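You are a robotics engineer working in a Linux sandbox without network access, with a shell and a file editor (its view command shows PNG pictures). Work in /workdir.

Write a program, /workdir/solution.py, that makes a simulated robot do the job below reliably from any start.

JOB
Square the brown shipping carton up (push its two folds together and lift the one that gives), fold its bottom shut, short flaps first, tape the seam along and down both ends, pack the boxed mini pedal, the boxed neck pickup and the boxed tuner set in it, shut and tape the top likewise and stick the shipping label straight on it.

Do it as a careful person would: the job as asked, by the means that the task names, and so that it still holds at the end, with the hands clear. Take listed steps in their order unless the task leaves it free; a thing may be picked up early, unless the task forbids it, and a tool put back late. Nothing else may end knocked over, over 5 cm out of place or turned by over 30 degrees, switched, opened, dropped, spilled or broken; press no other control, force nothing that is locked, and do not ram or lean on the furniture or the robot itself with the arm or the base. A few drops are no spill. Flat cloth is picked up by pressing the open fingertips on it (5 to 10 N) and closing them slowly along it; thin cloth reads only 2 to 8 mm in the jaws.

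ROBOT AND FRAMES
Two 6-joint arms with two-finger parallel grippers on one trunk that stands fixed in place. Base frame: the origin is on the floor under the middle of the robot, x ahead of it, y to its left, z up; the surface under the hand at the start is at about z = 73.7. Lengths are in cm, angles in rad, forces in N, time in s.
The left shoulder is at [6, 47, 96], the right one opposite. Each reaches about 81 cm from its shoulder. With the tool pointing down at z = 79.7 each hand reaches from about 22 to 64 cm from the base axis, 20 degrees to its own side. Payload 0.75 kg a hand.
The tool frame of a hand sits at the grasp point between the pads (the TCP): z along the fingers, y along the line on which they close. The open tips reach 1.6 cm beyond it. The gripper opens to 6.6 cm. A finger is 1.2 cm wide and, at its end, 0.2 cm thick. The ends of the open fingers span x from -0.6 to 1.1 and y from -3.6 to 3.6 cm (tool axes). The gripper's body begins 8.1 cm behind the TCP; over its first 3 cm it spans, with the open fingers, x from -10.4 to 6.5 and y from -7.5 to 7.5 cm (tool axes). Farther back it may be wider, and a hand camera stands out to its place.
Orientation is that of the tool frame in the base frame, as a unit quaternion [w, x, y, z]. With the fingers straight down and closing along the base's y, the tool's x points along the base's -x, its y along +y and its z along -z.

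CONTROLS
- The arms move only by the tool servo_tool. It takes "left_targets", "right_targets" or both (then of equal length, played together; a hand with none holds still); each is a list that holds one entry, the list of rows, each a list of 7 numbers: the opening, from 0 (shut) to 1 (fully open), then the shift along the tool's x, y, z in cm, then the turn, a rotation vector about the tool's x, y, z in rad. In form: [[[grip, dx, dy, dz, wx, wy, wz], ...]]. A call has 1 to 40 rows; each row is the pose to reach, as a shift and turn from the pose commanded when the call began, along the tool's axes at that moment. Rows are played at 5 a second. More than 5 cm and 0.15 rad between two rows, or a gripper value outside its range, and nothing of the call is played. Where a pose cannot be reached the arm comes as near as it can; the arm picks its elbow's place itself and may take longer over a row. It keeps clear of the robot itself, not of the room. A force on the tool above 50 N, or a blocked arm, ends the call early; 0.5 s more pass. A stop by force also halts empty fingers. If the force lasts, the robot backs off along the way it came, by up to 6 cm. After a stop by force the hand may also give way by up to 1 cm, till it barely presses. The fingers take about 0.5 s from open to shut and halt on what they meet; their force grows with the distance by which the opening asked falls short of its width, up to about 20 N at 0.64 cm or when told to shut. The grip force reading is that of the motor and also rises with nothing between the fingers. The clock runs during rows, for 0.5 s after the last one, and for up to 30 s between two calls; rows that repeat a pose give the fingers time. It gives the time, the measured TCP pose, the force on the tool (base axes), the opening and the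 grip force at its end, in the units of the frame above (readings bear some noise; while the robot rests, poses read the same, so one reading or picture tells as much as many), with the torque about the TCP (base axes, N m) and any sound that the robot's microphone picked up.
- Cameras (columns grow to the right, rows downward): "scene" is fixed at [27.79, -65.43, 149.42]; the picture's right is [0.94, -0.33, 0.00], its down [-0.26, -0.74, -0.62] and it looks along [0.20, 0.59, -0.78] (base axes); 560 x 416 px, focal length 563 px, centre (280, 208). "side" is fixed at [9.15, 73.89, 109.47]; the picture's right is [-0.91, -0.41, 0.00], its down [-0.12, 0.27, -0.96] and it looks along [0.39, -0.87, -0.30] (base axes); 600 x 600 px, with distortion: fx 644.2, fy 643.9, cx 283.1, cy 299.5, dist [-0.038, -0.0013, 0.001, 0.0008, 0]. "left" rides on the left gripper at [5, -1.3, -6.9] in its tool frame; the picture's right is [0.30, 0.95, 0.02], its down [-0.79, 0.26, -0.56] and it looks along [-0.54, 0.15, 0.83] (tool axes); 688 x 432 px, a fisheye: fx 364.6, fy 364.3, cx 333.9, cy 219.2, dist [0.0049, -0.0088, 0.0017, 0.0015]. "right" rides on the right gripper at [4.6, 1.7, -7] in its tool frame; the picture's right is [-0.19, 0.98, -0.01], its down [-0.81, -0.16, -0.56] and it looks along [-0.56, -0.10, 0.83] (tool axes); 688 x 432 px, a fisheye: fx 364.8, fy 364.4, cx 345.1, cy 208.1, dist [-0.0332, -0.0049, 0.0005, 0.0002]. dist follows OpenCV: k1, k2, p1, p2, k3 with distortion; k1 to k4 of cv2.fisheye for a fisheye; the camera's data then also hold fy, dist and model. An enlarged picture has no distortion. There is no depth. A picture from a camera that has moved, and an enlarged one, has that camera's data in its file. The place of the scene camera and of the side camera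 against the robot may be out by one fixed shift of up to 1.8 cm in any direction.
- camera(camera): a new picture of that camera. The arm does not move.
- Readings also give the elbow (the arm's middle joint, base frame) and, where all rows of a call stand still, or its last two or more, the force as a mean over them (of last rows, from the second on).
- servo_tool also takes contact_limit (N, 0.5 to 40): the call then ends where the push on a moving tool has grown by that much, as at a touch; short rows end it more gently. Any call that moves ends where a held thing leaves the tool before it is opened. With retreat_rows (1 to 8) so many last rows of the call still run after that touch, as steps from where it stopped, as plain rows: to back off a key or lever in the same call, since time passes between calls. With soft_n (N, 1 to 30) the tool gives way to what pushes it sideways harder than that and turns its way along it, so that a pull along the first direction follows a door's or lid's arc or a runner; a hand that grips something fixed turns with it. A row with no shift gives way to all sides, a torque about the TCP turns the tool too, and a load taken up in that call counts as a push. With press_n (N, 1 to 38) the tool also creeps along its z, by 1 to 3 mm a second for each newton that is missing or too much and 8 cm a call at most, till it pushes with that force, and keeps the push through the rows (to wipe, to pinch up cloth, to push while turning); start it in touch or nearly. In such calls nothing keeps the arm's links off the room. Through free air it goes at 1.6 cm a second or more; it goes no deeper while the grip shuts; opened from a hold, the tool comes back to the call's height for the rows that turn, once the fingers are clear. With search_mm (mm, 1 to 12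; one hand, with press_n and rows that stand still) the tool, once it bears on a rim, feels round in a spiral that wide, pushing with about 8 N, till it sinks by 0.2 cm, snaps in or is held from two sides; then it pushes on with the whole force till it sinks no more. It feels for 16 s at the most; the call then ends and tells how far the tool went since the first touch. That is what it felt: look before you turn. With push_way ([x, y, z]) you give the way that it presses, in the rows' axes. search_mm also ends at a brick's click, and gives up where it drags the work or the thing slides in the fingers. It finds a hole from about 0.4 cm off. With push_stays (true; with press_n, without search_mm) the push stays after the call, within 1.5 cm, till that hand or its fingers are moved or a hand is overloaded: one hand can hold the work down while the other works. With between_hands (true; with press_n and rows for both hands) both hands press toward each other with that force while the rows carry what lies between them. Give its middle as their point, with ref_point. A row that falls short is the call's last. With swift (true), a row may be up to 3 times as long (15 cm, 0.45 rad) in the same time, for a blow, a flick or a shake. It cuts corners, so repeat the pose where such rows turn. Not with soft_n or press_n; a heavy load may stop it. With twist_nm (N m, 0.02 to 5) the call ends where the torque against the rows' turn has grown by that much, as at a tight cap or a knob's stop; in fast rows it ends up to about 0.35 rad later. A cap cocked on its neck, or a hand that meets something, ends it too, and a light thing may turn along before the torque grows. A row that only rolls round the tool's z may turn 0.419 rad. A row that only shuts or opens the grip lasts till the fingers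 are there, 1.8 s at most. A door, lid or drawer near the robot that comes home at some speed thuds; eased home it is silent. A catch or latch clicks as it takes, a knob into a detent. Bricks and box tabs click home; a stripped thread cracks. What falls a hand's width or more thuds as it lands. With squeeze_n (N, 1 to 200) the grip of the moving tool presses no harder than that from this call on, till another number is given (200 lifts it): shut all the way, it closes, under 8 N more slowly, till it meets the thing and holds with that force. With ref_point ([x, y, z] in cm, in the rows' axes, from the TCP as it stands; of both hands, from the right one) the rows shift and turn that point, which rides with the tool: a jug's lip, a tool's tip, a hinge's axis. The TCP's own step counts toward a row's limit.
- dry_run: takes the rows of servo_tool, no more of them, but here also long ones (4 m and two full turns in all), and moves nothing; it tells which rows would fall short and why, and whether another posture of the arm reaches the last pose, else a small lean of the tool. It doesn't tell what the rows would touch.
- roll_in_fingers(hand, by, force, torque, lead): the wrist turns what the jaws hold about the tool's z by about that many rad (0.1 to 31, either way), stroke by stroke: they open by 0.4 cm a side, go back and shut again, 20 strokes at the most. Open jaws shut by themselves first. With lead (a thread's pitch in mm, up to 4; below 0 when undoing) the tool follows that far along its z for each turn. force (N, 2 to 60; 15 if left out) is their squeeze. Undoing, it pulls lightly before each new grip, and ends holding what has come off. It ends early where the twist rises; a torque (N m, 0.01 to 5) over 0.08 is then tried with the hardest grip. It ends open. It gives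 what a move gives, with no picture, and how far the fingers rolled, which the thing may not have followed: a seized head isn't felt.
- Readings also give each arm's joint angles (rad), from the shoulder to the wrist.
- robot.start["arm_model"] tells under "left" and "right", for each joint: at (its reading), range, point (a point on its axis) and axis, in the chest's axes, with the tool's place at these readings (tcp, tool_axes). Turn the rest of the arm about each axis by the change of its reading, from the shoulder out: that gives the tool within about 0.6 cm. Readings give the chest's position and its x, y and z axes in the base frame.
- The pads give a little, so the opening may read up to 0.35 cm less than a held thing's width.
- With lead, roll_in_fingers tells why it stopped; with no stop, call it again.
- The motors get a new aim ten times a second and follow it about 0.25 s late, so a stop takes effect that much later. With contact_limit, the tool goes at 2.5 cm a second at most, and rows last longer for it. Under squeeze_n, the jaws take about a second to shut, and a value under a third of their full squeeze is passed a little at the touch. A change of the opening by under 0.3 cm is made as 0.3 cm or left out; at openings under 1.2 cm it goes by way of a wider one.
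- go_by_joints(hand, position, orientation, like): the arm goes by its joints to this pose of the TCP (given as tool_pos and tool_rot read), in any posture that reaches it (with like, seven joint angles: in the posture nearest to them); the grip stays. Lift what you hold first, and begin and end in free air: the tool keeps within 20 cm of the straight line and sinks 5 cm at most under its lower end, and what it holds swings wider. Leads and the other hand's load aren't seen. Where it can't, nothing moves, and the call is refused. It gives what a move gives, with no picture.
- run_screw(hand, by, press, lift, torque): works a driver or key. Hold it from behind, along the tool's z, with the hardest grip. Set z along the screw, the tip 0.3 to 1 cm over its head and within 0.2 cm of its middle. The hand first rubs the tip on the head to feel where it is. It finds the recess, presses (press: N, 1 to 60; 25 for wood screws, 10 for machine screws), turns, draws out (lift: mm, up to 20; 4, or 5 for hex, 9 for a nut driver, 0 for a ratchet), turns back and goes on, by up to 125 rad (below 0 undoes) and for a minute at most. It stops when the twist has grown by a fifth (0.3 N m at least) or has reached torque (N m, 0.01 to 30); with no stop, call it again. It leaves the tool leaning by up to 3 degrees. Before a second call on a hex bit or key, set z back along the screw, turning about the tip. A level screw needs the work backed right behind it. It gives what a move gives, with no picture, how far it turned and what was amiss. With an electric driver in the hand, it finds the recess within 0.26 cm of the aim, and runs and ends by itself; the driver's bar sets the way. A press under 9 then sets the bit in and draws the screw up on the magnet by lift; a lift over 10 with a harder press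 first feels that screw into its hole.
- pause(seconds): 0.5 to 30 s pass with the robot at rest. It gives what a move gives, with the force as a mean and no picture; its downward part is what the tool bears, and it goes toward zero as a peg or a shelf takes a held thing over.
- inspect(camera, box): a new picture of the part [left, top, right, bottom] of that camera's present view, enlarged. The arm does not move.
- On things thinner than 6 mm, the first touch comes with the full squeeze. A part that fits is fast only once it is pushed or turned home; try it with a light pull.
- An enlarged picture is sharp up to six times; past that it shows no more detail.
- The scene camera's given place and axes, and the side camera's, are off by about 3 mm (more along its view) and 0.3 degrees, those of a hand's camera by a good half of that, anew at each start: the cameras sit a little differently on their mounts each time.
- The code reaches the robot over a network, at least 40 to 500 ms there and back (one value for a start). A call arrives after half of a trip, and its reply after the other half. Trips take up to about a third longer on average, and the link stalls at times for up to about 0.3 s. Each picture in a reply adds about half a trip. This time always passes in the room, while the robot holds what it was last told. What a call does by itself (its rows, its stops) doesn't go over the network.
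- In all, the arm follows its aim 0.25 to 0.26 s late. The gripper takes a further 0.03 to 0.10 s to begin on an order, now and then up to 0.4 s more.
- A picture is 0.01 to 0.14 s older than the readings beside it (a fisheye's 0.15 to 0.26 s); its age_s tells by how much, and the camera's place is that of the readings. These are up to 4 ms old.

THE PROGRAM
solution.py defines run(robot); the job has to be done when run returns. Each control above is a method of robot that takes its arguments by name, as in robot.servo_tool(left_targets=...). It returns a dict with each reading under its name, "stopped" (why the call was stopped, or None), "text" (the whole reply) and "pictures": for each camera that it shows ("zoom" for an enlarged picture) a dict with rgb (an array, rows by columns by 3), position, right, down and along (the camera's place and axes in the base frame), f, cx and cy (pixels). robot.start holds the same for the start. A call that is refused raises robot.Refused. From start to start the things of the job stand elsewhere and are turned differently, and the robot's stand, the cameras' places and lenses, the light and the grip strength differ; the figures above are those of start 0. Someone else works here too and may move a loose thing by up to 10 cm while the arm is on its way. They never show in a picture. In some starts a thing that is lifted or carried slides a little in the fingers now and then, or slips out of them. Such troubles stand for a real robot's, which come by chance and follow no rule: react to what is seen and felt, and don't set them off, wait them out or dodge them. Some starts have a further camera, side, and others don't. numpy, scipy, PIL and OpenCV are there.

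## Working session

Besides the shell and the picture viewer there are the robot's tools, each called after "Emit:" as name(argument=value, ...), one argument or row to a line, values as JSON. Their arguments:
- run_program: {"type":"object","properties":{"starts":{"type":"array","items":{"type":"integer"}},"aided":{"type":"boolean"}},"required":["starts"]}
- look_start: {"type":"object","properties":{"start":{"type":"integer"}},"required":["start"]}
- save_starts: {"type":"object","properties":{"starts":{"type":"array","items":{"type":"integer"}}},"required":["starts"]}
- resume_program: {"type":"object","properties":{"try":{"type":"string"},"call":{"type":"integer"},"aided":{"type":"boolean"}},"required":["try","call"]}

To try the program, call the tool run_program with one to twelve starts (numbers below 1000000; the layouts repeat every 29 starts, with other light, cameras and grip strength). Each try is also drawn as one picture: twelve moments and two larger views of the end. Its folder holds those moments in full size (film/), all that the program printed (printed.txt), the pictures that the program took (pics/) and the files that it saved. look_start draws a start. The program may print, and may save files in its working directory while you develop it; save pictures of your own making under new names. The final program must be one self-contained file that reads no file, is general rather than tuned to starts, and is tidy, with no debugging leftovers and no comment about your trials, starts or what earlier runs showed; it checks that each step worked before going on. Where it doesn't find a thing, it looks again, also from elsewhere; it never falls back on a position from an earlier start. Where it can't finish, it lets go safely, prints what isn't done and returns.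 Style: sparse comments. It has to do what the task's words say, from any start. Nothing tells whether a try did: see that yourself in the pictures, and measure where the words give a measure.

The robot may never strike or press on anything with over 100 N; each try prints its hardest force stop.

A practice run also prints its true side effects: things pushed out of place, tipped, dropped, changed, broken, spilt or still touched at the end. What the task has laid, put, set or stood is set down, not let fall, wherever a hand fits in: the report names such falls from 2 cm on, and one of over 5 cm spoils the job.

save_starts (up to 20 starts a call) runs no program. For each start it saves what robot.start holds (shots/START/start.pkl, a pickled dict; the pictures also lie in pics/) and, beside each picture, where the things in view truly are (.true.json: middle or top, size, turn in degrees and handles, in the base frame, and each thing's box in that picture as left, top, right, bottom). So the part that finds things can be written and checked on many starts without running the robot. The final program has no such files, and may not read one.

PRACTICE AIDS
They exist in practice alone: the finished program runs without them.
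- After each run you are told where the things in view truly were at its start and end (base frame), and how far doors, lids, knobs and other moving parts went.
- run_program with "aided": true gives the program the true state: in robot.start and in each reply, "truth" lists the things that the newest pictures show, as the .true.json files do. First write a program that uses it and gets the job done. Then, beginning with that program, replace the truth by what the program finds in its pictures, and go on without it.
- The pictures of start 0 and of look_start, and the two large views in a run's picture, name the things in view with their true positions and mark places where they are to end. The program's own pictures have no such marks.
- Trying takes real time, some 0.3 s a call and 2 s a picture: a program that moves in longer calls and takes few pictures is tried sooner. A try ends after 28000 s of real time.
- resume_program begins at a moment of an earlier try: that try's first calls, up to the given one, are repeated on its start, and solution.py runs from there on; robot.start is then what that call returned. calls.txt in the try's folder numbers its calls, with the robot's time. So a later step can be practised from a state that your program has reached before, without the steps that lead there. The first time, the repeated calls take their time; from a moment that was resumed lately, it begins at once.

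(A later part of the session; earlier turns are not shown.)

```bash
cd /workdir && wc -l src/*.py dev/hook.py && cat dev/e.py && ls runs | tail -12
```

```text
   89 src/a_math.py
  272 src/b_robot.py
  188 src/c_view.py
  286 src/d_see.py
  189 src/e_bench.py
  724 src/f_job.py
  195 dev/hook.py
 1943 total
tape_report=tape_detail; MAXFAIL=2
@watch('fold_long_flaps')
def _(j):
    j.look('scene'); c=t_stand(j.table); return j.carton.local(c.p)[:2].round(1),T['brown shipping carton']['tilt'],[round(T[q+' bottom flap']['now']) for q in('back','front')],*[(j.carton.local(a.tip)[1:].round(1).tolist(),round(norm(a.push),1)) for a in j.arms]
@watch('take_box')
def _(j,n,p):
    a=j.left; j.look(a); r=t_box(n,0).relative(a.now.frame); return r.p.round(1),r.R[:,2].round(1),a.lag.round(1),a.gap
for nm in('put_gun_back','take_gun'):
  @watch(nm)
  def _(j):
    a=j.right
    if not a.origin: return ()
    j.look(a); sl=j.held_gun.relative(a.now.frame.relative(t_gun(a.now.R@j.held_gun.R))); return (sl.world(HANDLE)-HANDLE).round(1),np.degrees(rotvec(sl.R)).round(),a.gap
def run(robot): go(robot,4)
088_start7
089_start7
090_start4
091_start4
092_start5
093_start3
094_start4
095_start0
095_start2
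095_start3
095_start5
095_start7
```

```bash
cd /workdir && sed -n 1,420p src/f_job.py
```

```text
# ---------------------------------------------------------------- the job

HANGING = Rz(-PI / 2) @ Ry(PI / 2)
JAWS = 6.6
PACKING_TILT = 0.43
ANY_LEAN = sorted(((t, s) for t in np.arange(0, 0.71, 0.1) for s in np.arange(-0.4, 0.41, 0.1)),
                  key=lambda lean: lean[0] + 3 * abs(lean[1]))


def hinged(hinge, degrees, radius, lift):
    """A point over a flap that is folded inward from upright: its distance from the middle, and its height."""
    a = rad(degrees)
    return vec(hinge - radius * np.sin(a) + lift * np.cos(a), radius * np.cos(a) + lift * np.sin(a))


class Job(Bench):
    HOME, PACKING, TAPING_YAW = vec(41, -6), vec(38, -3), -0.42

    def __init__(self, robot):
        super().__init__(robot)
        self.floor, self.held_gun, self.trim, self.nip_angle = {}, None, np.zeros(3), 0.0

    def steps(self):
        return [("finding the things", self.survey), ("making room", self.clear_bench),
                ("squaring the carton up", self.square_up), ("folding the bottom shut", self.fold_shut),
                ("taping the bottom", self.seal), ("turning the carton over", self.turn_over),
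                ("packing the three boxes", self.pack), ("folding the top shut", self.fold_shut),
                ("taping the top", self.seal), ("sticking the label on", self.stick_label)]

    def achieve(self, action, check=None, tries=3):
        """Repeats an action till it runs through, or, given a check, till that shows it has worked."""
        reason = "it did not come out right"
        for _ in range(tries):
            try:
                action()
                if not check:
                    return
            except Failed as trouble:
                reason = str(trouble)
                print("Setback:", reason)
                self.withdraw()
            if check and check():
                return
        raise Failed(reason)

    def withdraw(self):
        """Backs both hands off the work and puts back what they still hold."""
        for arm in self.arms:
            if arm.gap < 1:
                arm.unload()
        self.move({arm: Goal(arm.aim.p - 3 * arm.aim.R[:, 2] + UP, push=NO_PUSH) for arm in self.arms}, 6.0)
        if self.left.origin:
            self.set_down(self.left.origin)
        if self.right.origin:
            self.put_gun_back()
        elif self.right.bend < 0:
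            self.unflip()

    def let_go(self, arm, rise, grip=1.0):
        arm.unload()
        self.move({arm: Goal(grip=grip, push=NO_PUSH)}, hold=2)
        self.move({arm: Goal(arm.aim.p + rise * UP)}, 10.0)

    def rest(self):
        self.travel(self.both(lambda s: Goal(vec(30, 34 * s, self.table + 32), pointing(-0.5 * s, 0), 1.0)))

    def feel(self, goals, depth=2.0):
        """Lowers the fingertips from their goals till they touch; gives the height that each arm reads there."""
        heights, lags = {}, {arm: [] for arm in goals}
        for step in np.arange(0, depth, 0.2):
            moving = [arm for arm in goals if arm not in heights]
            self.move({arm: goals[arm]._replace(p=goals[arm].p - step * UP) for arm in moving}, 3.0)
            for arm in moving:
                lags[arm].append(arm.lag[2])
                if arm.lag[2] < min(max(lags[arm][-4:]) - 0.3, -0.25):
                    heights[arm] = arm.tip[2]
            if len(heights) == len(goals):
                return {arm: heights[arm] for arm in goals}
        raise Failed("the fingers felt nothing")

    # ------------------------------------------------------------ the three boxes

    def box_grasp(self, frame, size, packing):
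        """The first of the leans at which the left hand can take a box across its width."""
        blocks = [(self.spot(self.label.at(3.2, 0, 0), self.label.yaw), FEEDER),
                  (self.spot(self.label.p, self.label.yaw), LABEL + FEEDER * UP)]
        blocks += packing * [(self.spot(self.PACKING), vec(2 * SIDE, 2 * END, WALL + FLAP) + 1)]

        def ease(goal):
            return min(self.left.ease(goal, 9), 0.1 * hand_room(goal, blocks) - 0.03)

        for tilt, sideways in [(PACKING_TILT, 0)] if packing else ANY_LEAN:
            goal = max((tip_at(frame.p + R @ vec(-0.5, 0, size[2] / 2 - 2.4), R @ Rx(sideways) @ pointing(0, tilt), 1.0)
                        for R in (frame.R, frame.R @ Rz(PI))), key=ease)
            if ease(goal) > 0.03:
                return goal

    def take_box(self, name, packing):
        """Lifts a box; gives its frame in the tool's axes."""
        arm, size = self.left, self.sizes[name]
        shape, goal = box_shape(size), self.box_grasp(self.boxes[name], size, packing)
        if not goal:
            raise Failed(f"the {name} is out of reach")
        frame = self.confirm(name, arm, goal.shifted(5 * UP), shape, self.boxes[name])
        frame, trim = self.spot(frame.p, frame.yaw, size[2] / 2), arm.lag
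        goal = Goal(*frame.then(self.boxes[name].relative(goal.frame))).shifted(trim)
        self.move({arm: goal.shifted(1.4 * UP)}, 6.0)
        if arm.lag[2] < trim[2] - 0.5 or not self.move({arm: goal}, 6.0):
            raise Failed(f"a finger landed on the {name}")
        self.move({arm: Goal(grip=0.0)}, hold=4, squeeze_n=14)
        if abs(arm.gap - size[1]) > 0.7:
            self.let_go(arm, 5)
            raise Failed(f"the fingers missed the {name}")
        up = unit(UP @ arm.now.R * (1, 0, 1))
        held = Frame(arm.now.frame.local(frame.p) * (1, 0, 1), np.c_[np.cross(Y, up), Y, up])
        arm.weight, arm.load, arm.origin = 1.5, held.world(shape.lines[:, 0]), goal
        self.move({arm: goal.shifted(7 * UP)}, 8.0, hold=2)
        return self.see_held(name, arm, [self.look(arm)], shape, held, 0.02)

    @staticmethod
    def holding(frame, held, push=NO_PUSH):
        """The goal that brings a held thing to a frame."""
        R = frame.R @ held.R.T
        return Goal(frame.p - R @ held.p, R, None, push)

    def set_down(self, goal):
        self.travel({self.left: goal.shifted(2.5 * UP)})
        self.move({self.left: goal}, 4.0)
        self.let_go(self.left, 6)

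    def needed_room(self):
        """Points of the bench that the carton and the hands are going to pass over."""
        turning = [self.spot(self.HOME, a).at(r, 0, 0) for a in np.arange(0, 2 * PI, 0.1) for r in (5, 10, 14, 17.5)]
        room = [turning, self.spot(self.PACKING).world(outline(-SIDE - 1, SIDE + 1, -END, END + 1))]
        if not self.posture:
            board = level_grid(np.linspace(-14, 14, 15), np.linspace(-29, 12, 15), 0.0).reshape(-1, 3)
            room += [self.between(self.carton, self.opening_place(), u).world(np.r_[board, outline(-2.5, 2.5, 12, 16.5)])
                     for u in (0.5, 0.75, 1)]
        return np.concatenate(room)

    def in_the_way(self, name):
        frame, size = self.boxes[name], self.sizes[name]
        return gaps_to(frame, size, self.needed_room()).min() < 0.7 or not self.box_grasp(frame, size, True)

    def clear_bench(self):
        for name in sorted(BOXES, key=lambda name: -self.boxes[name].p[0]):
            if self.in_the_way(name):
                self.achieve(lambda: self.park(name), tries=4)

    def park(self, name):
        """Moves a box to a bare part of the bench from where it is easy to pack."""
        self.see_box(name)
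        size = self.sizes[name]
        taken = np.concatenate([self.needed_room(), self.label.world(FEEDER_OUTLINE)] + [
            box_shape(self.sizes[other]).placed(self.boxes[other]).points() for other in BOXES if other != name])
        if not self.posture:
            taken = np.r_[taken, self.carton.world(outline(-12, 12, -28, 11))]

        def cost(place):
            overhang = 1 - self.edge.local(place.world(rectangle(-0.5, 0.5, -0.5, 0.5) * size))[:, 0].min()
            crowding = 2.5 - gaps_to(place, size, taken).min(), 0.8 - gaps_to(place, size, self.clutter).min(), overhang
            return np.clip(crowding, 0, 9) @ (10, 40, 10) + 0.05 * norm(place.p[:2] - (42, 24))

        places = sorted((self.spot((x, y), yaw, size[2] / 2) for x in range(24, 64) for y in range(16, 50, 2)
                         for yaw in np.arange(-2.0, 1.2, 0.22)), key=cost)
        held = self.take_box(name, False)
        for place in places[:600]:
            goal = self.holding(place, held)
            if self.left.ease(goal, 6) > 0.03 and self.box_grasp(place, size, True):
                self.set_down(goal)
                self.boxes[name] = place
                return
        raise Failed(f"there is no room for the {name}")

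    def stow(self, name, turn, route):
        """Takes a box into the carton; the route gives its middle's distance across the carton, and its height."""
        def at(y, z):
            return self.holding(Frame(self.carton.at(0, y, z), self.carton.R @ turn), held)

        arm = self.left
        self.see_box(name)
        if gaps_to(self.carton, vec(LONG, SHORT), self.boxes[name].p) == 0:
            return
        if not self.box_grasp(self.boxes[name], self.sizes[name], True):
            self.park(name)
            self.see_box(name)
        held, shape = self.take_box(name, True), box_shape(self.sizes[name])
        views = self.glance({arm: at(*route[0]), self.right: gaze(self.carton.at(0, 0, 14), 1.1, 0.7, 42)})
        sighting = find_carton(views[1:], UPRIGHT, self.flaps, self.carton, 12)
        if sighting.support < 0.1 or norm(sighting.frame.p - self.carton.p) > 1.5:
            self.set_down(arm.origin)
            self.see_carton((UPRIGHT, OPEN, -PI / 2))
            self.position(self.swivel, self.PACKING, -PI / 2)
            raise Failed("the carton has moved")
        held = self.see_held(name, arm, views, shape, held, 0.02)
        self.move({arm: [at(*step) for step in route[:3]]}, 8.0)
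        self.move({arm: [at(*step).shifted(arm.lag) for step in route[3:]]}, 4.0)
        arm.unload()
        self.move({arm: Goal(grip=min(1.0, (self.sizes[name][1] + 1) / JAWS))}, hold=2)
        self.move({arm: [Goal(arm.aim.p + 3 * self.carton.R @ turn @ UP), at(route[2][0], 23)]}, 8.0)
        self.boxes[name] = self.carton

    def shove(self):
        """Pushes the first box up against the near wall; the hand leans, so that its wide part stays in the middle."""
        R = self.carton.R @ Rx(-0.29) @ pointing(0, 0.3)
        route = [tip_at(self.carton.at(0, y, z), R, 0.0, tip=PAD)
                 for y, z in ((-3, 8), (-1.9, 5.5), (-1.9, 3), (-3.7, 3), (-2.7, 3.5), (-3, 22))]
        self.travel({self.left: route[0]})
        self.move({self.left: route}, 6.0)

    def pack(self):
        """The boxes go in the middle, where they leave room to bend the short flaps down."""
        def put(name, turn, *route):
            self.achieve(lambda: self.stow(name, turn, route), tries=5)

        self.position(self.swivel, self.PACKING, -PI / 2)
        put("neck pickup", Rx(-0.4), (-4, 24), (-4, 15), (-4, 9), (-4.5, 6), (-4.5, 3.4))
        self.shove()
        self.see_carton((UPRIGHT, OPEN, -PI / 2))
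        put("mini pedal", Rz(PI / 2), (1.5, 23), (1.5, 19), (2.7, 15), (2.7, 8), (3.7, 7.5), (3.2, 7.5), (3.2, 2.4))
        put("tuner set", Rz(PI / 2), (1.5, 23), (1.5, 19), (2.3, 15), (2.3, 6.4))
        self.see_carton((UPRIGHT, OPEN, -PI / 2))

    # ------------------------------------------------------------ squaring up

    def opening_place(self):
        """A place for the flat carton that is near the robot, where the arms push hardest."""
        others = np.concatenate([self.gun.world(GUN_OUTLINE), self.label.world(FEEDER_OUTLINE)])

        def cost(place):
            x, y = np.concatenate([self.between(self.carton, place, u).local(others) for u in (0.33, 0.66, 1)]).T[:2]
            fingers = np.minimum(4 - np.abs(x), 27 - np.abs(y + 8.5))
            board = np.minimum(15 - np.abs(x), 22 - np.abs(y + 8.5))
            return place.p[0] + 0.3 * place.p[1] + 15 * abs(place.yaw) + np.maximum(fingers, board).clip(0).sum()

        return min((self.spot((x, y), yaw) for x in range(36, 44, 2) for y in range(-12, 4)
                    for yaw in (-0.15, 0, 0.15)), key=cost)

    def drag(self, flat, target):
        """Presses both hands on the flat carton and slides it."""
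        def press(u, z, force):
            places = self.both(lambda s: self.between(flat, target, u).at(0, 9 * s, z - 0.2 * s))
            return {arm: tip_at(p, arm.upright(p), 0.0, -force * UP) for arm, p in places.items()}

        self.travel(press(0, 3, 0))
        self.follow([press(0, 1.2, 0)] + [press(u, 1.1, 3) for u in np.linspace(0, 1, 5)] + [press(1, 4, 0)], 6.0)
        self.carton = target

    def poke(self, arm, frame, y, z, force=(0, 0), tilt=0.3):
        """The goal for the edge of the shut fingertips, used like a chisel on a fold."""
        p, R = frame.at(0, y, z + self.floor[arm]), frame.R @ Rx(-arm.side * tilt)
        forward = np.clip((norm(p + 21.6 * R[:, 2] - arm.shoulder) - 56.5) / 13, 0, 0.4)
        return tip_at(p, R @ pointing(0, forward), 0.0, frame.R @ vec(0, *force), vec(0, -0.2 * arm.side, 1.6))

    def folds(self, frame, angle, force=0.0, slack=0.0):
        """Goals for both hands on the two folds of the carton when it has opened by an angle."""
        lean = np.interp(angle, [55, 93], [0.3, 0.76])
        y, z = -LONG / 2 - SHORT * np.cos(rad(angle)), BOARD + SHORT * np.sin(rad(angle))
        push = force * unit(vec(LONG / 2 - y, -z))
        return {self.left: self.poke(self.left, frame, LONG / 2 + slack, 0.3, (-push[0], 0), lean),
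                self.right: self.poke(self.right, frame, y - slack, z, push, min(lean, 0.55))}

    def seat_on_folds(self, flat, nudge):
        """Sets the fingertips level with the two creases; a little higher or lower, the carton stays flat."""
        def beside(z):
            return {self.left: self.poke(self.left, flat, 13.3, z), self.right: self.poke(self.right, flat, -30.3, z)}

        self.floor = dict.fromkeys(self.arms, 0.0)
        self.travel(beside(2))
        felt = self.feel(beside(0.7))
        if max(abs(z - self.table) for z in felt.values()) > 0.65:
            return False
        for (arm, z), extra in zip(felt.items(), nudge):
            self.floor[arm] = z - self.table - 0.06 - 0.6 * abs(arm.aim.R[2, 0]) + extra
        wanted = self.folds(flat, 2)
        for _ in range(4):
            self.follow([self.folds(flat, 2, slack=1.2), self.folds(flat, 2, slack=0.3), self.folds(flat, 2, 3)], 2.5)
            errors = {arm: wanted[arm].p[2] - arm.now.p[2] for arm in self.arms}
            if max(map(abs, errors.values())) < 0.08:
                break
            self.move(self.folds(flat, 2, slack=1.0), 2.5)
            self.floor = {arm: self.floor[arm] + np.clip(errors[arm], -0.3, 0.3) for arm in self.arms}
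        return abs(self.span() - 41.35) < 0.7

    def span(self):
        return norm(self.left.tip - self.right.tip)

    def open_tube(self):
        """Pushes the two folds together and lifts the right one; gives the carton's frame."""
        for nudge in ((0, 0), (-0.08, 0.08), (0.06, 0.1), (0, -0.1), (-0.1, 0), (0.1, 0), (0, 0.18), (0, 0)):
            flat, place = self.see_flat(), self.opening_place()
            if norm(flat.p - place.p) + 15 * abs(flat.yaw - place.yaw) > 3:
                self.drag(flat, place)
                flat = self.see_flat()
            if self.seat_on_folds(flat, nudge):
                self.follow([self.folds(self.between(flat, place, u), 2, 5) for u in np.linspace(0, 1, 4)], 6.0)
                self.carton, flat, most = place, place, 640 / (place.p[0] - 6 + 29 * abs(place.yaw))
                steps = ((9, 7), (9, 13), (11, most), (20, 9), (35, 6))
                if (all(self.move(self.folds(flat, *step), 3.5) and self.span() > 38.6 for step in steps)
                        and self.span() < 40.2):
                    return flat
                self.follow([self.folds(flat, 6, 4), self.folds(flat, 2, 3)], 5.0)
            self.move(self.folds(flat, 2, slack=1.5), 4.0)
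        raise Failed("the carton would not open")

    def erect(self):
        """Opens the carton and bends the tube past square, so that it stays when it springs back."""
        flat = self.open_tube()
        home = self.spot((36, max(self.gun.world(GUN_OUTLINE)[:, 1].max() + 17, -17)))
        self.follow([self.folds(flat, angle, 6) for angle in (45, 55)]
                    + [self.folds(home, angle, 6) for angle in (55, 68, 80, 93)], 6.0)

        def corner(angle, force):
            return self.poke(self.right, home, -LONG / 2 - SHORT * np.cos(rad(angle)),
                             BOARD + SHORT * np.sin(rad(angle)), (0, -force), 0.45)

        self.move({self.right: corner(96, 15)}, 4.0)
        self.move({self.left: [self.poke(self.left, home, y, z, tilt=0.76)
                               for y, z in ((12.7, 0.6), (15, 8), (28, 16))]}, 10.0)
        self.move({self.right: [corner(*step) for step in ((103, 14), (111, 12), (120, 10), (128, 9), (135, 9))]},
                  6.0, hold=25)
        self.move({self.right: [corner(angle, 5) for angle in (130, 118, 106, 95, 87)]}, 6.0)
        self.move({self.right: [self.poke(self.right, home, y, z, tilt=0.55) for y, z in ((-13.5, 19.5), (-20, 24))]}, 8.0)
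        self.carton, self.posture = home, LYING

    def square_up(self):
        def stands():
            self.see_carton((LYING, OPEN, 0), (INVERTED, OPEN, -PI / 2))
            return self.posture == INVERTED

        self.achieve(self.erect)
        self.see_carton((LYING, OPEN, 0))
        self.achieve(self.stand_up, stands)

    # ------------------------------------------------------------ turning the carton

    def clasp(self, frame, roll, half, force=0.0):
        """Goals for two open hands that hold the carton between their fingertips, which grip only if set square."""
        tilt = PI / 2 - 0.12 * np.cos(roll)
        return self.both(lambda s: tip_at(frame.at(0, s * half, 0), frame.R @ Ry(roll) @ pointing(-s * PI / 2, tilt),
                                          0.7, -s * force * frame.R[:, 1]))

    def carry_carton(self, route, half):
        """Clasps the carton and takes it along a route of frames, midway between the hands, and rolls."""
        self.travel(self.clasp(*route[0], half + 3))
        self.follow([self.clasp(*route[0], half + gap, force) for gap, force in ((0.3, 0), (0, 7))], 6.0)
        for part, speed in ((route[1:-1], 8.0), (route[-1:], 4.0)):
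            if abs(self.span() - 2 * half) > 1.2 or not self.follow([self.clasp(*step, half, 7) for step in part], speed):
                raise Failed("the hands did not hold the carton")
        self.move({arm: [Goal(push=NO_PUSH), Goal(arm.aim.p - 3 * arm.aim.R[:, 2])] for arm in self.arms}, 6.0)

    def tumble(self, start, end, half, rolls):
        """Gives the carton a quarter turn just above the bench."""
        route = []
        for u in np.linspace(0, 1, 7):
            height = (vec(start.p[2], end.p[2]) - self.table) @ vec(np.cos(u * PI / 2), np.sin(u * PI / 2))
            frame = self.between(start, end, u)
            route.append((self.spot(frame.p, frame.yaw, height + 1.8), np.interp(u, [0, 1], rolls)))
        self.carry_carton([(start, rolls[0]), *route, (end, rolls[1])], half)

    def stand_up(self):
        """Stands the lying tube on its top flaps."""
        self.tumble(self.spot(self.carton.p, self.carton.yaw, SIDE + 2),
                    self.spot(self.HOME + (2, 0), 0, FLAP + WALL / 2), END, (0, PI / 2))
        self.carton, self.posture, self.flaps = self.spot(self.HOME, -PI / 2), INVERTED, OPEN

    def quarter_turn(self):
        """Turns the carton from its top flaps onto an end, or from there onto its taped bottom."""
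        if self.posture == INVERTED:
            self.tumble(self.spot(self.carton.p, self.carton.yaw, 14.5), self.spot(self.HOME - (3, 0), 0, END),
                        SIDE, (PI / 2, 0))
            self.carton, self.posture, self.flaps = self.spot(self.HOME - (7.5, 0)), ON_END, OPEN
        else:
            self.tumble(self.spot(self.carton.at(9.45, 0, 0), self.carton.yaw, 14), self.spot(self.HOME - (3, 0), 0, 9.45),
                        SIDE, (PI / 2, 0))
            self.carton, self.posture = self.spot(self.HOME), UPRIGHT

    def turn_over(self):
        def upright():
            self.see_carton((INVERTED, SHUT, 0), (ON_END, OPEN, 0), (UPRIGHT, OPEN, 0))
            return self.posture == UPRIGHT

        self.achieve(self.quarter_turn, upright, tries=5)

    def swivel(self, target):
        """Pinches the upright long flap on the right and slides the carton to the target."""
        def pinch(u, rise, grip):
            frame = self.between(start, target, u)
            return Goal(frame.at(0, y, self.rim + rise), frame.R @ DOWN, grip, NO_PUSH)

        start, y = self.carton, -hinged(SIDE - BOARD / 2, np.clip(self.flaps[3], -20, 20), 6, 0)[0]
        self.travel({self.right: pinch(0, 12.5, 0.8)})
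        self.move({self.right: pinch(0, 5.5, 0.8)}, 8.0)
        self.move({self.right: Goal(grip=0.0)}, hold=3, squeeze_n=200)
        self.move({self.right: [pinch(u, 5.7, 0.0) for u in np.linspace(0, 1, 13)]}, 8.0)
        self.let_go(self.right, 7.5, 0.6)
        self.carton = target

    def slide(self, target):
        frames = [self.between(self.carton, target, u) for u in np.linspace(0, 1, 5)]
        self.carry_carton([(self.spot(frame.p, frame.yaw, self.rim - 2.2), 0.5) for frame in frames], SIDE)
        self.carton = target

    def position(self, way, xy, yaw, tolerance=1.5):
        """Brings the standing carton to a place, unless it is near enough."""
        def near():
            return norm(self.carton.p - target.p) < tolerance and abs(wrap(self.carton.yaw - yaw)) < tolerance / 14

        target = self.spot(xy, yaw)
        if not near():
            self.achieve(lambda: way(target), lambda: self.see_carton((self.posture, self.flaps, yaw)) and near())

    # ------------------------------------------------------------ flaps

    def crease(self, bend, angles):
        """Leads both hands through the angles, each pushing as hard as its flap needs; tells if they got through."""
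        forces = vec(3.5, 3.5)
        self.travel(bend(0, off=4))
        self.follow([bend(0), bend(2, 2)], 6.0)
        for goals in (bend(angle, 1.0) for angle in angles):
```

```bash
cd /workdir && sed -n 420,730p src/f_job.py
```

```text
        for goals in (bend(angle, 1.0) for angle in angles):
            for _ in range(4):
                self.move({arm: goal._replace(push=force * goal.push)
                           for (arm, goal), force in zip(goals.items(), forces)}, 6.0)
                behind = vec(*[arm.lag @ goal.push for arm, goal in goals.items()])
                forces = np.clip(forces + 1.3 * behind, 1.5, 9)
                if behind.max() < 0.6:
                    break
            else:
                return False
        return True

    def fold_short_flaps(self):
        """Bends the short flaps far past level, since they spring back; square fingertips keep the carton square."""
        top = self.spot(self.carton.p, self.carton.yaw + PI / 2, self.rim - BOARD)

        def bend(angle, force=0.0, off=0.0):
            y, z = hinged(END - BOARD / 2 + off, angle, 6.3, np.interp(angle, [60, 90], [0.2, 0.5]))
            tilt = np.interp(angle, [0, 60, 125, 160], [PI / 2, 0.52, 0.5, 0.25])
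            return self.both(lambda s: tip_at(top.at(0, s * y, z), top.R @ pointing(-s * PI / 2, tilt), 0.9,
                                              -force * top.R @ vec(0, s * np.cos(rad(angle)), np.sin(rad(angle)))))

        if self.crease(bend, (15, 30, 45, 60, 78, 95, 110, 125, 140)):
            self.move(bend(155, 4), 6.0, hold=25)
            self.follow([bend(angle) for angle in (140, 125, 105, 85)], 10.0)
        self.follow([bend(60), bend(30, off=2)], 10.0)

    def fold_long_flaps(self):
        """Folds both long flaps at once, so that the carton does not slide."""
        top = self.spot(self.carton.p, self.carton.yaw, self.rim)

        def bend(angle, force=0.0, off=0.0):
            y, z = hinged(SIDE - BOARD / 2 + off, angle, 6, np.interp(angle, [0, 90], [0.5, 0.9]))
            return self.both(lambda s: tip_at(top.at(0, s * y, z), top.R @ pointing(-s * PI / 2, 1.1), 0.5,
                                              -force * top.R @ vec(0, s * np.cos(rad(angle)), np.sin(rad(angle)))))

        if self.crease(bend, (15, 30, 45, 60, 75)):
            self.move(bend(88, 4.5), 6.0, hold=20)
            self.follow([bend(angle) for angle in (70, 50)], 10.0)
        self.follow([bend(25), bend(0, off=4)], 10.0)

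    def fold_shut(self):
        def short_flaps_down():
            self.see_carton((self.posture, HALF_SHUT, -PI / 2))
            return min(self.flaps[::2]) > 79

        def long_flaps_down():
            self.see_carton((self.posture, FOLDED, self.carton.yaw))
            return min(self.flaps[1::2]) > 33

        def fold():
            if max(self.flaps[1::2]) < 20:
                self.position(self.swivel, self.HOME, -PI / 2, 6)
                self.achieve(self.fold_short_flaps, short_flaps_down)
            self.position(self.swivel if self.flaps[3] < 20 else self.slide, self.HOME, self.TAPING_YAW)
            self.fold_long_flaps()

        self.achieve(fold, long_flaps_down)

    # ------------------------------------------------------------ tape

    def gun_goal(self, attitude):
        """The goal for an attitude of the gun: its handle's place, its heading and its dip."""
        x, y, z, heading, dip = attitude
        R = Rz(heading) @ Ry(dip)
        return self.holding(Frame(vec(x, y, self.table + z) - R @ HANDLE, R), self.held_gun)

    def carry_gun(self, start, end):
        return self.move({self.right: [self.gun_goal(attitude) for attitude in np.linspace(start, end, 7)]}, 12.0)

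    def gun_attitudes(self):
        x, y, _ = self.gun.world(HANDLE)
        return vec(x, y, 20, self.gun.yaw, 0.2), vec(50, -34, 31, -1.9, PI / 2)

    def take_gun(self):
        """Lifts the gun by its handle, about which it then swings down a little."""
        def grasp():
            return tip_at(self.gun.world(HANDLE + (0.2, 0, -1.75)), self.gun.R @ pointing(0, 0.22), 0.7, tip=PAD)

        arm = self.right
        self.see_gun()
        gun = self.confirm("tape gun", arm, grasp().shifted(7 * UP), GUN_SHAPE, self.gun)
        self.gun = self.spot(gun.p, gun.yaw, 3.05)
        self.move({arm: grasp().shifted(arm.lag)}, 6.0)
        self.move({arm: Goal(grip=0.0)}, hold=4, squeeze_n=200)
        if abs(arm.gap - 1.8) > 0.7:
            self.let_go(arm, 8)
            raise Failed("the fingers missed the tape gun's handle")
        self.held_gun = Frame(np.zeros(3), Ry(0.33)).then(arm.now.frame.relative(self.gun))
        arm.weight, arm.balance, arm.origin = 4.0, vec(-8, 0, 1), grasp()
        arm.load = self.held_gun.world(GUN_SHAPE.lines[:, 0])
        self.move({arm: Goal(grasp().p + 17 * UP)}, 8.0)
        self.carry_gun(*self.gun_attitudes())

    def unflip(self):
        """Takes the right hand up and to its own side, with the wrist bent the usual way."""
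        arm, hanging = self.right, self.gun_attitudes()[1]
        self.move({arm: arm.aim.above(self.safe_height(arm, arm.aim.frame))})
        self.body.sweep(arm, arm.solve(*self.gun_goal(hanging + (0, 0, self.rim - 7, 0, 0)).frame))

    def put_gun_back(self):
        arm = self.right
        self.unflip()
        self.carry_gun(*self.gun_attitudes()[::-1])
        self.move({arm: [Goal(arm.origin.p + rise * UP, arm.origin.R) for rise in (7, 0)]}, 6.0)
        self.let_go(arm, 10, 0.8)

    def gun_views(self):
        target = self.right.now.frame.then(self.held_gun).at(9, -3, 0)
        return [self.glance({self.left: gaze(target, self.left.bearing(target) + turn, tilt, 33)})[0]
                for turn, tilt in ((-0.65, 1.2), (0.1, 0.9))]

    def see_held_gun(self, views):
        arm = self.right
        self.held_gun = self.see_held("tape gun", arm, views, GUN_SHAPE, self.held_gun, 0.08)
        arm.contact, arm.balance = self.held_gun.world(ROLLER), self.held_gun.at(2, 0, 0)

    @property
    def top(self):
        return self.spot(self.carton.p, self.carton.yaw, self.rim + BOARD)

    def rolling(self, x, z, lean, force=(0, 0), sway=0.0):
        """The goal that has the gun's roller at x and z in the plane of the seam."""
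        top = self.top
        R = top.R @ Rx(-sway) @ Ry(-lean) @ HANGING
        return self.holding(Frame(top.world(self.trim + (x, 0, z)) - R @ ROLLER, R), self.held_gun,
                            top.R @ vec(force[0], 0, force[1]))

    def roll(self, *steps, speed=4.0):
        """Leads the roller through the steps, and trims away what the arm gives."""
        arm, (x, z, *_) = self.right, steps[-1]
        if not self.move({arm: [self.rolling(*step) for step in steps]}, speed):
            raise Failed("the tape gun was held up")
        error = vec(x, 0, z) - self.top.local(arm.now.frame.world(arm.contact))
        self.trim = np.clip(self.trim + 0.6 * error, -1.5, 1.5) * (0, 1, z < 0)

    def land(self, x, z, lean, force):
        self.trim = np.zeros(3)
        self.roll((x, z, lean), (x, z, lean, force))

    def hold_carton(self, x, y, azimuth, tilt, grip):
        R = self.top.R @ pointing(azimuth, tilt)
        self.travel({self.left: tip_at(self.top.at(x, y, 7), R, grip)})
        self.move({self.left: [tip_at(self.top.at(x, y, z), R, grip, -force * UP)
                               for z, force in ((1.0, 4), (0.8 * np.sin(tilt), 12))]}, 5.0)

    def release_carton(self):
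        self.move({self.left: [Goal(self.left.aim.p + self.top.R @ way, push=NO_PUSH) for way in ((0, 0, 3), (0, 8, 7))]}, 10.0)

    def take_bearings(self):
        """The gun has play between the fingers; the left hand looks where it now is, and takes hold again."""
        self.release_carton()
        views = self.gun_views()
        self.see_held_gun(views)
        self.track_shut_carton(views)
        self.hold_carton(2, 4.5, -1.0, 0.55, 0.6)

    def flip_wrist(self, x):
        """Leans the gun on through the pose in which the wrist is straight, with the roller just above the seam."""
        def crook(angles):
            q = arm.solve(*self.rolling(x, z, angles[0], sway=angles[1]).frame)
            return q[4] * vec(np.cos(q[3]), np.sin(q[3]))

        arm, z = self.right, ROLLER_RADIUS + 0.7
        lean, sway = least_squares(crook, [0.25, 0.0]).x
        self.roll((x, z, lean - 0.3), (x, z, lean - 0.25, (0, 0), sway), (x, z, lean - 0.15, (0, 0), sway))
        self.body.sweep(arm, arm.solve(*self.rolling(x, z, lean + 0.15, sway=sway).frame, bend=-1))
        self.roll((x, z, lean + 0.25, (0, 0), sway), (x, z, 0.6))

    def tape(self):
        """Runs one strip up the far wall, along the seam and down the near wall, and cuts it there."""
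        r, wall, down = ROLLER_RADIUS, END + ROLLER_RADIUS, (-1, -8)
        self.trim = np.zeros(3)
        self.travel({self.right: self.rolling(6, 9, 0)})
        self.see_held_gun(self.gun_views())
        self.hold_carton(-3, 0, -0.3, 0.6, 1.0)
        self.track_shut_carton([self.look(self.left)])
        self.roll((END, 3.5, 0), (wall + 1.5, 1.5, 0), (wall + 1, -4.1, -0.1), speed=8.0)
        self.land(wall - 2.4, -4.1, -0.1, (-5, 0))
        for z in (-2.5, -0.8):
            self.roll((wall - 2.4, z, -0.1, (-5, 1)))
        self.roll((wall - 0.5, -0.8, -0.1), (wall - 0.5, r + 1.3, 0), (END - 2, r + 1.3, 0))
        self.see_held_gun([self.look(self.left), self.look("scene")])
        self.land(END - 1.1, r, 0, (0, -8))
        for x in (8, 3.5):
            self.roll((x, r, 0, down))
        self.hold_carton(6, 5, -1.3, 1.1, 0.4)
        for x in (-1, -7):
            self.roll((x, r, 0, down))
        self.flip_wrist(-7)
        self.take_bearings()
        self.land(-6, r, 0.6, (0, -8))
        self.roll((0.9 - END, r, 0.6, down))
        self.roll((0.9 - END, r + 1, 0.6), (-END, r + 1, 1.1), (-wall - 0.7, r, 1.1), (-wall - 0.7, -0.6, 1.1))
        self.roll((1.5 - wall, -0.6, 1.1, (3.5, 0)), (0.5 - wall, -0.6, 1.1))
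        self.take_bearings()
        self.roll((-wall - 0.5, -0.5, 1.1))
        self.land(1 - wall, -0.5, 1.1, (6.5, 0))
        for z in (-2.2, -4):
            self.roll((1 - wall, z, 1.1, (6.5, -1)))
        self.body.heard = ""
        for lean in (0.9, 0.8, 0.7, 0.6):
            if "snap" not in self.body.heard:
                self.roll((0.5 - wall, -4, lean, (6.5, 0)))
        self.roll((-wall - 1, -3.5, 0.8), (-wall - 2, 4, 0.8))
        self.release_carton()
        self.move({self.left: Goal(self.left.aim.p + vec(0, 10, 4)), self.right: self.rolling(-12, 8, 0.7)})

    def taped(self):
        """Whether tape runs along the seam and down both ends."""
        views = self.see_carton((self.posture, SHUT, self.TAPING_YAW))
        self.flaps = FOLDED
        if find(views, TAPE_SHAPE, self.top, 1.6, 0.1).support < 0.15:
            return False
        far, near = (Frame(self.carton.at(x, 0, self.rim), self.carton.R) for x in (END, -END))
        views = self.glance({self.right: gaze(far.p - 4 * UP, 1.95, 0.9, 26),
                             self.left: gaze(near.p - 4 * UP, -0.9, 0.6, 26)})
        return min(map(tape_leg, views, (far, near))) > 3.3

    def seal(self):
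        def run_strip():
            self.position(self.slide, self.HOME, self.TAPING_YAW)
            self.achieve(self.take_gun, tries=4)
            self.tape()
            self.put_gun_back()

        self.achieve(run_strip, self.taped)

    # ------------------------------------------------------------ label

    def nip(self, label, x, z, grip=0.0, pitch=0.3):
        """The goal for the left fingertips, one above the other, on the near end of the label."""
        R = label.R @ pointing(self.nip_angle, PI / 2 - pitch, -PI / 2)
        return tip_at(label.at(-4.2, 0, z) + x * unit(R[:, 2] * (1, 1, 0)), R, grip, tip=PAD)

    def take_label(self):
        """Draws the label off the feeder by the end that stands out."""
        def comfort(angle):
            self.nip_angle = angle
            goals = self.nip(self.label, 0, 0), self.nip(self.label, -4, 1)
            room = min(hand_room(goal, [(self.carton, vec(2 * END, 2 * SIDE, WALL + 1))]) for goal in goals)
            return min(0.15, 0.05 * room, *(arm.ease(goal, 8) for goal in goals)) - 0.05 * abs(angle)

        arm = self.left
        self.see_label()
        self.nip_angle = max(np.arange(-0.8, 0.3, 0.1), key=comfort)
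        self.confirm("label", arm, self.nip(self.label, -4, 4, 0.5), FEEDER_SHAPE, self.label)
        self.move({arm: [self.nip(self.label, x, z, 0.5) for x, z in ((-4, 1), (0, -0.2))]}, 5.0)
        self.move({arm: Goal(grip=0.0)}, hold=4, squeeze_n=200)
        self.move({arm: [self.nip(self.label, x, z) for x, z in ((-0.5, 2), (-1.8, 5), (-6, 13))]}, 6.0)

    def label_place(self):
        return self.spot(self.carton.at(0, SIDE / 2, 0), self.carton.yaw, self.rim + BOARD / 2)

    def aim_label(self):
        """Holds the label over the carton; gives its place, corrected for any slip between the fingers."""
        self.travel({self.left: self.nip(self.label_place(), 1.2, 9)})
        views = [self.glance({self.right: gaze(self.label_place().at(0, 0, 4), azimuth, 0.8, 36)})[0] for azimuth in (1.6, 1.0)]
        held = self.nip(level(np.zeros(4)), 0, 0, pitch=0).frame.relative(level(np.zeros(4)))
        slip = self.see_held("label", self.left, views, drooping_label(), held, 0.05).relative(held)
        carton = find_carton(views, UPRIGHT, SHUT, self.carton, 12)
        if carton.support > 0.13 and norm(carton.frame.p - self.carton.p) > 1:
            self.carton = carton.frame
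        slipped = norm(slip.p[:2]) > 0.8 or abs(slip.yaw) > 0.05
        return self.label_place().then(level(slipped * vec(*slip.p[:2], 0, slip.yaw)))

    def lay_label(self):
        """The left hand lays the label along the left top flap, and the right hand presses it on."""
        def dab(x):
            R = place.R @ pointing(PI / 2, 0.45)
            return [tip_at(place.at(x, 0, z), R, 0.55, -force * UP) for z, force in ((2.5, 0), (0.5, 0), (0.4, 6), (2.5, 0))]

        left, right = self.arms
        self.take_label()
        aim, place = self.aim_label(), self.label_place()
        self.move({left: [self.nip(aim, x, z, 0.0, pitch)
                          for x, z, pitch in ((1.2, 9, 0.3), (1.2, 4.5, 0.3), (0.5, 3, 0.35), (0.1, 1.2, 0.45))]}, 4.0)
        self.travel({right: dab(2.5)[0]})
        self.move({right: dab(2.5)[:3]}, 4.0)
        self.move({left: self.nip(aim, 0.1, 1.8, 0.2, 0.45)}, 4.0, hold=2)
        self.move({left: [self.nip(aim, x, z, 0.2, 0.45) for x, z in ((-4, 2), (-10, 8))]}, 5.0)
        self.move({right: dab(2.5)[3:] + [goal for x in (-3.8, 0, 4.2) for goal in dab(x)]}, 6.0)
        self.let_go(right, 8)

    def stick_label(self):
        def labelled():
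            views = self.see_carton((UPRIGHT, SHUT, self.TAPING_YAW))
            return find(views, LABEL_SHAPE, self.label_place(), 6, 0.1).support > 0.25

        self.achieve(self.lay_label, labelled)

def run(robot):
    job = Job(robot)
    steps = job.steps()
    try:
        while steps:
            steps[0][1]()
            steps.pop(0)
    except (Failed, robot.Refused) as trouble:
        print(f"Gave up, because {trouble}. Not done:", ", ".join(name for name, _ in steps))
    for wind_up in [job.withdraw] * bool(steps) + [job.rest]:
        try:
            wind_up()
        except (Failed, robot.Refused) as trouble:
            print("The hands may not be clear:", trouble)
```

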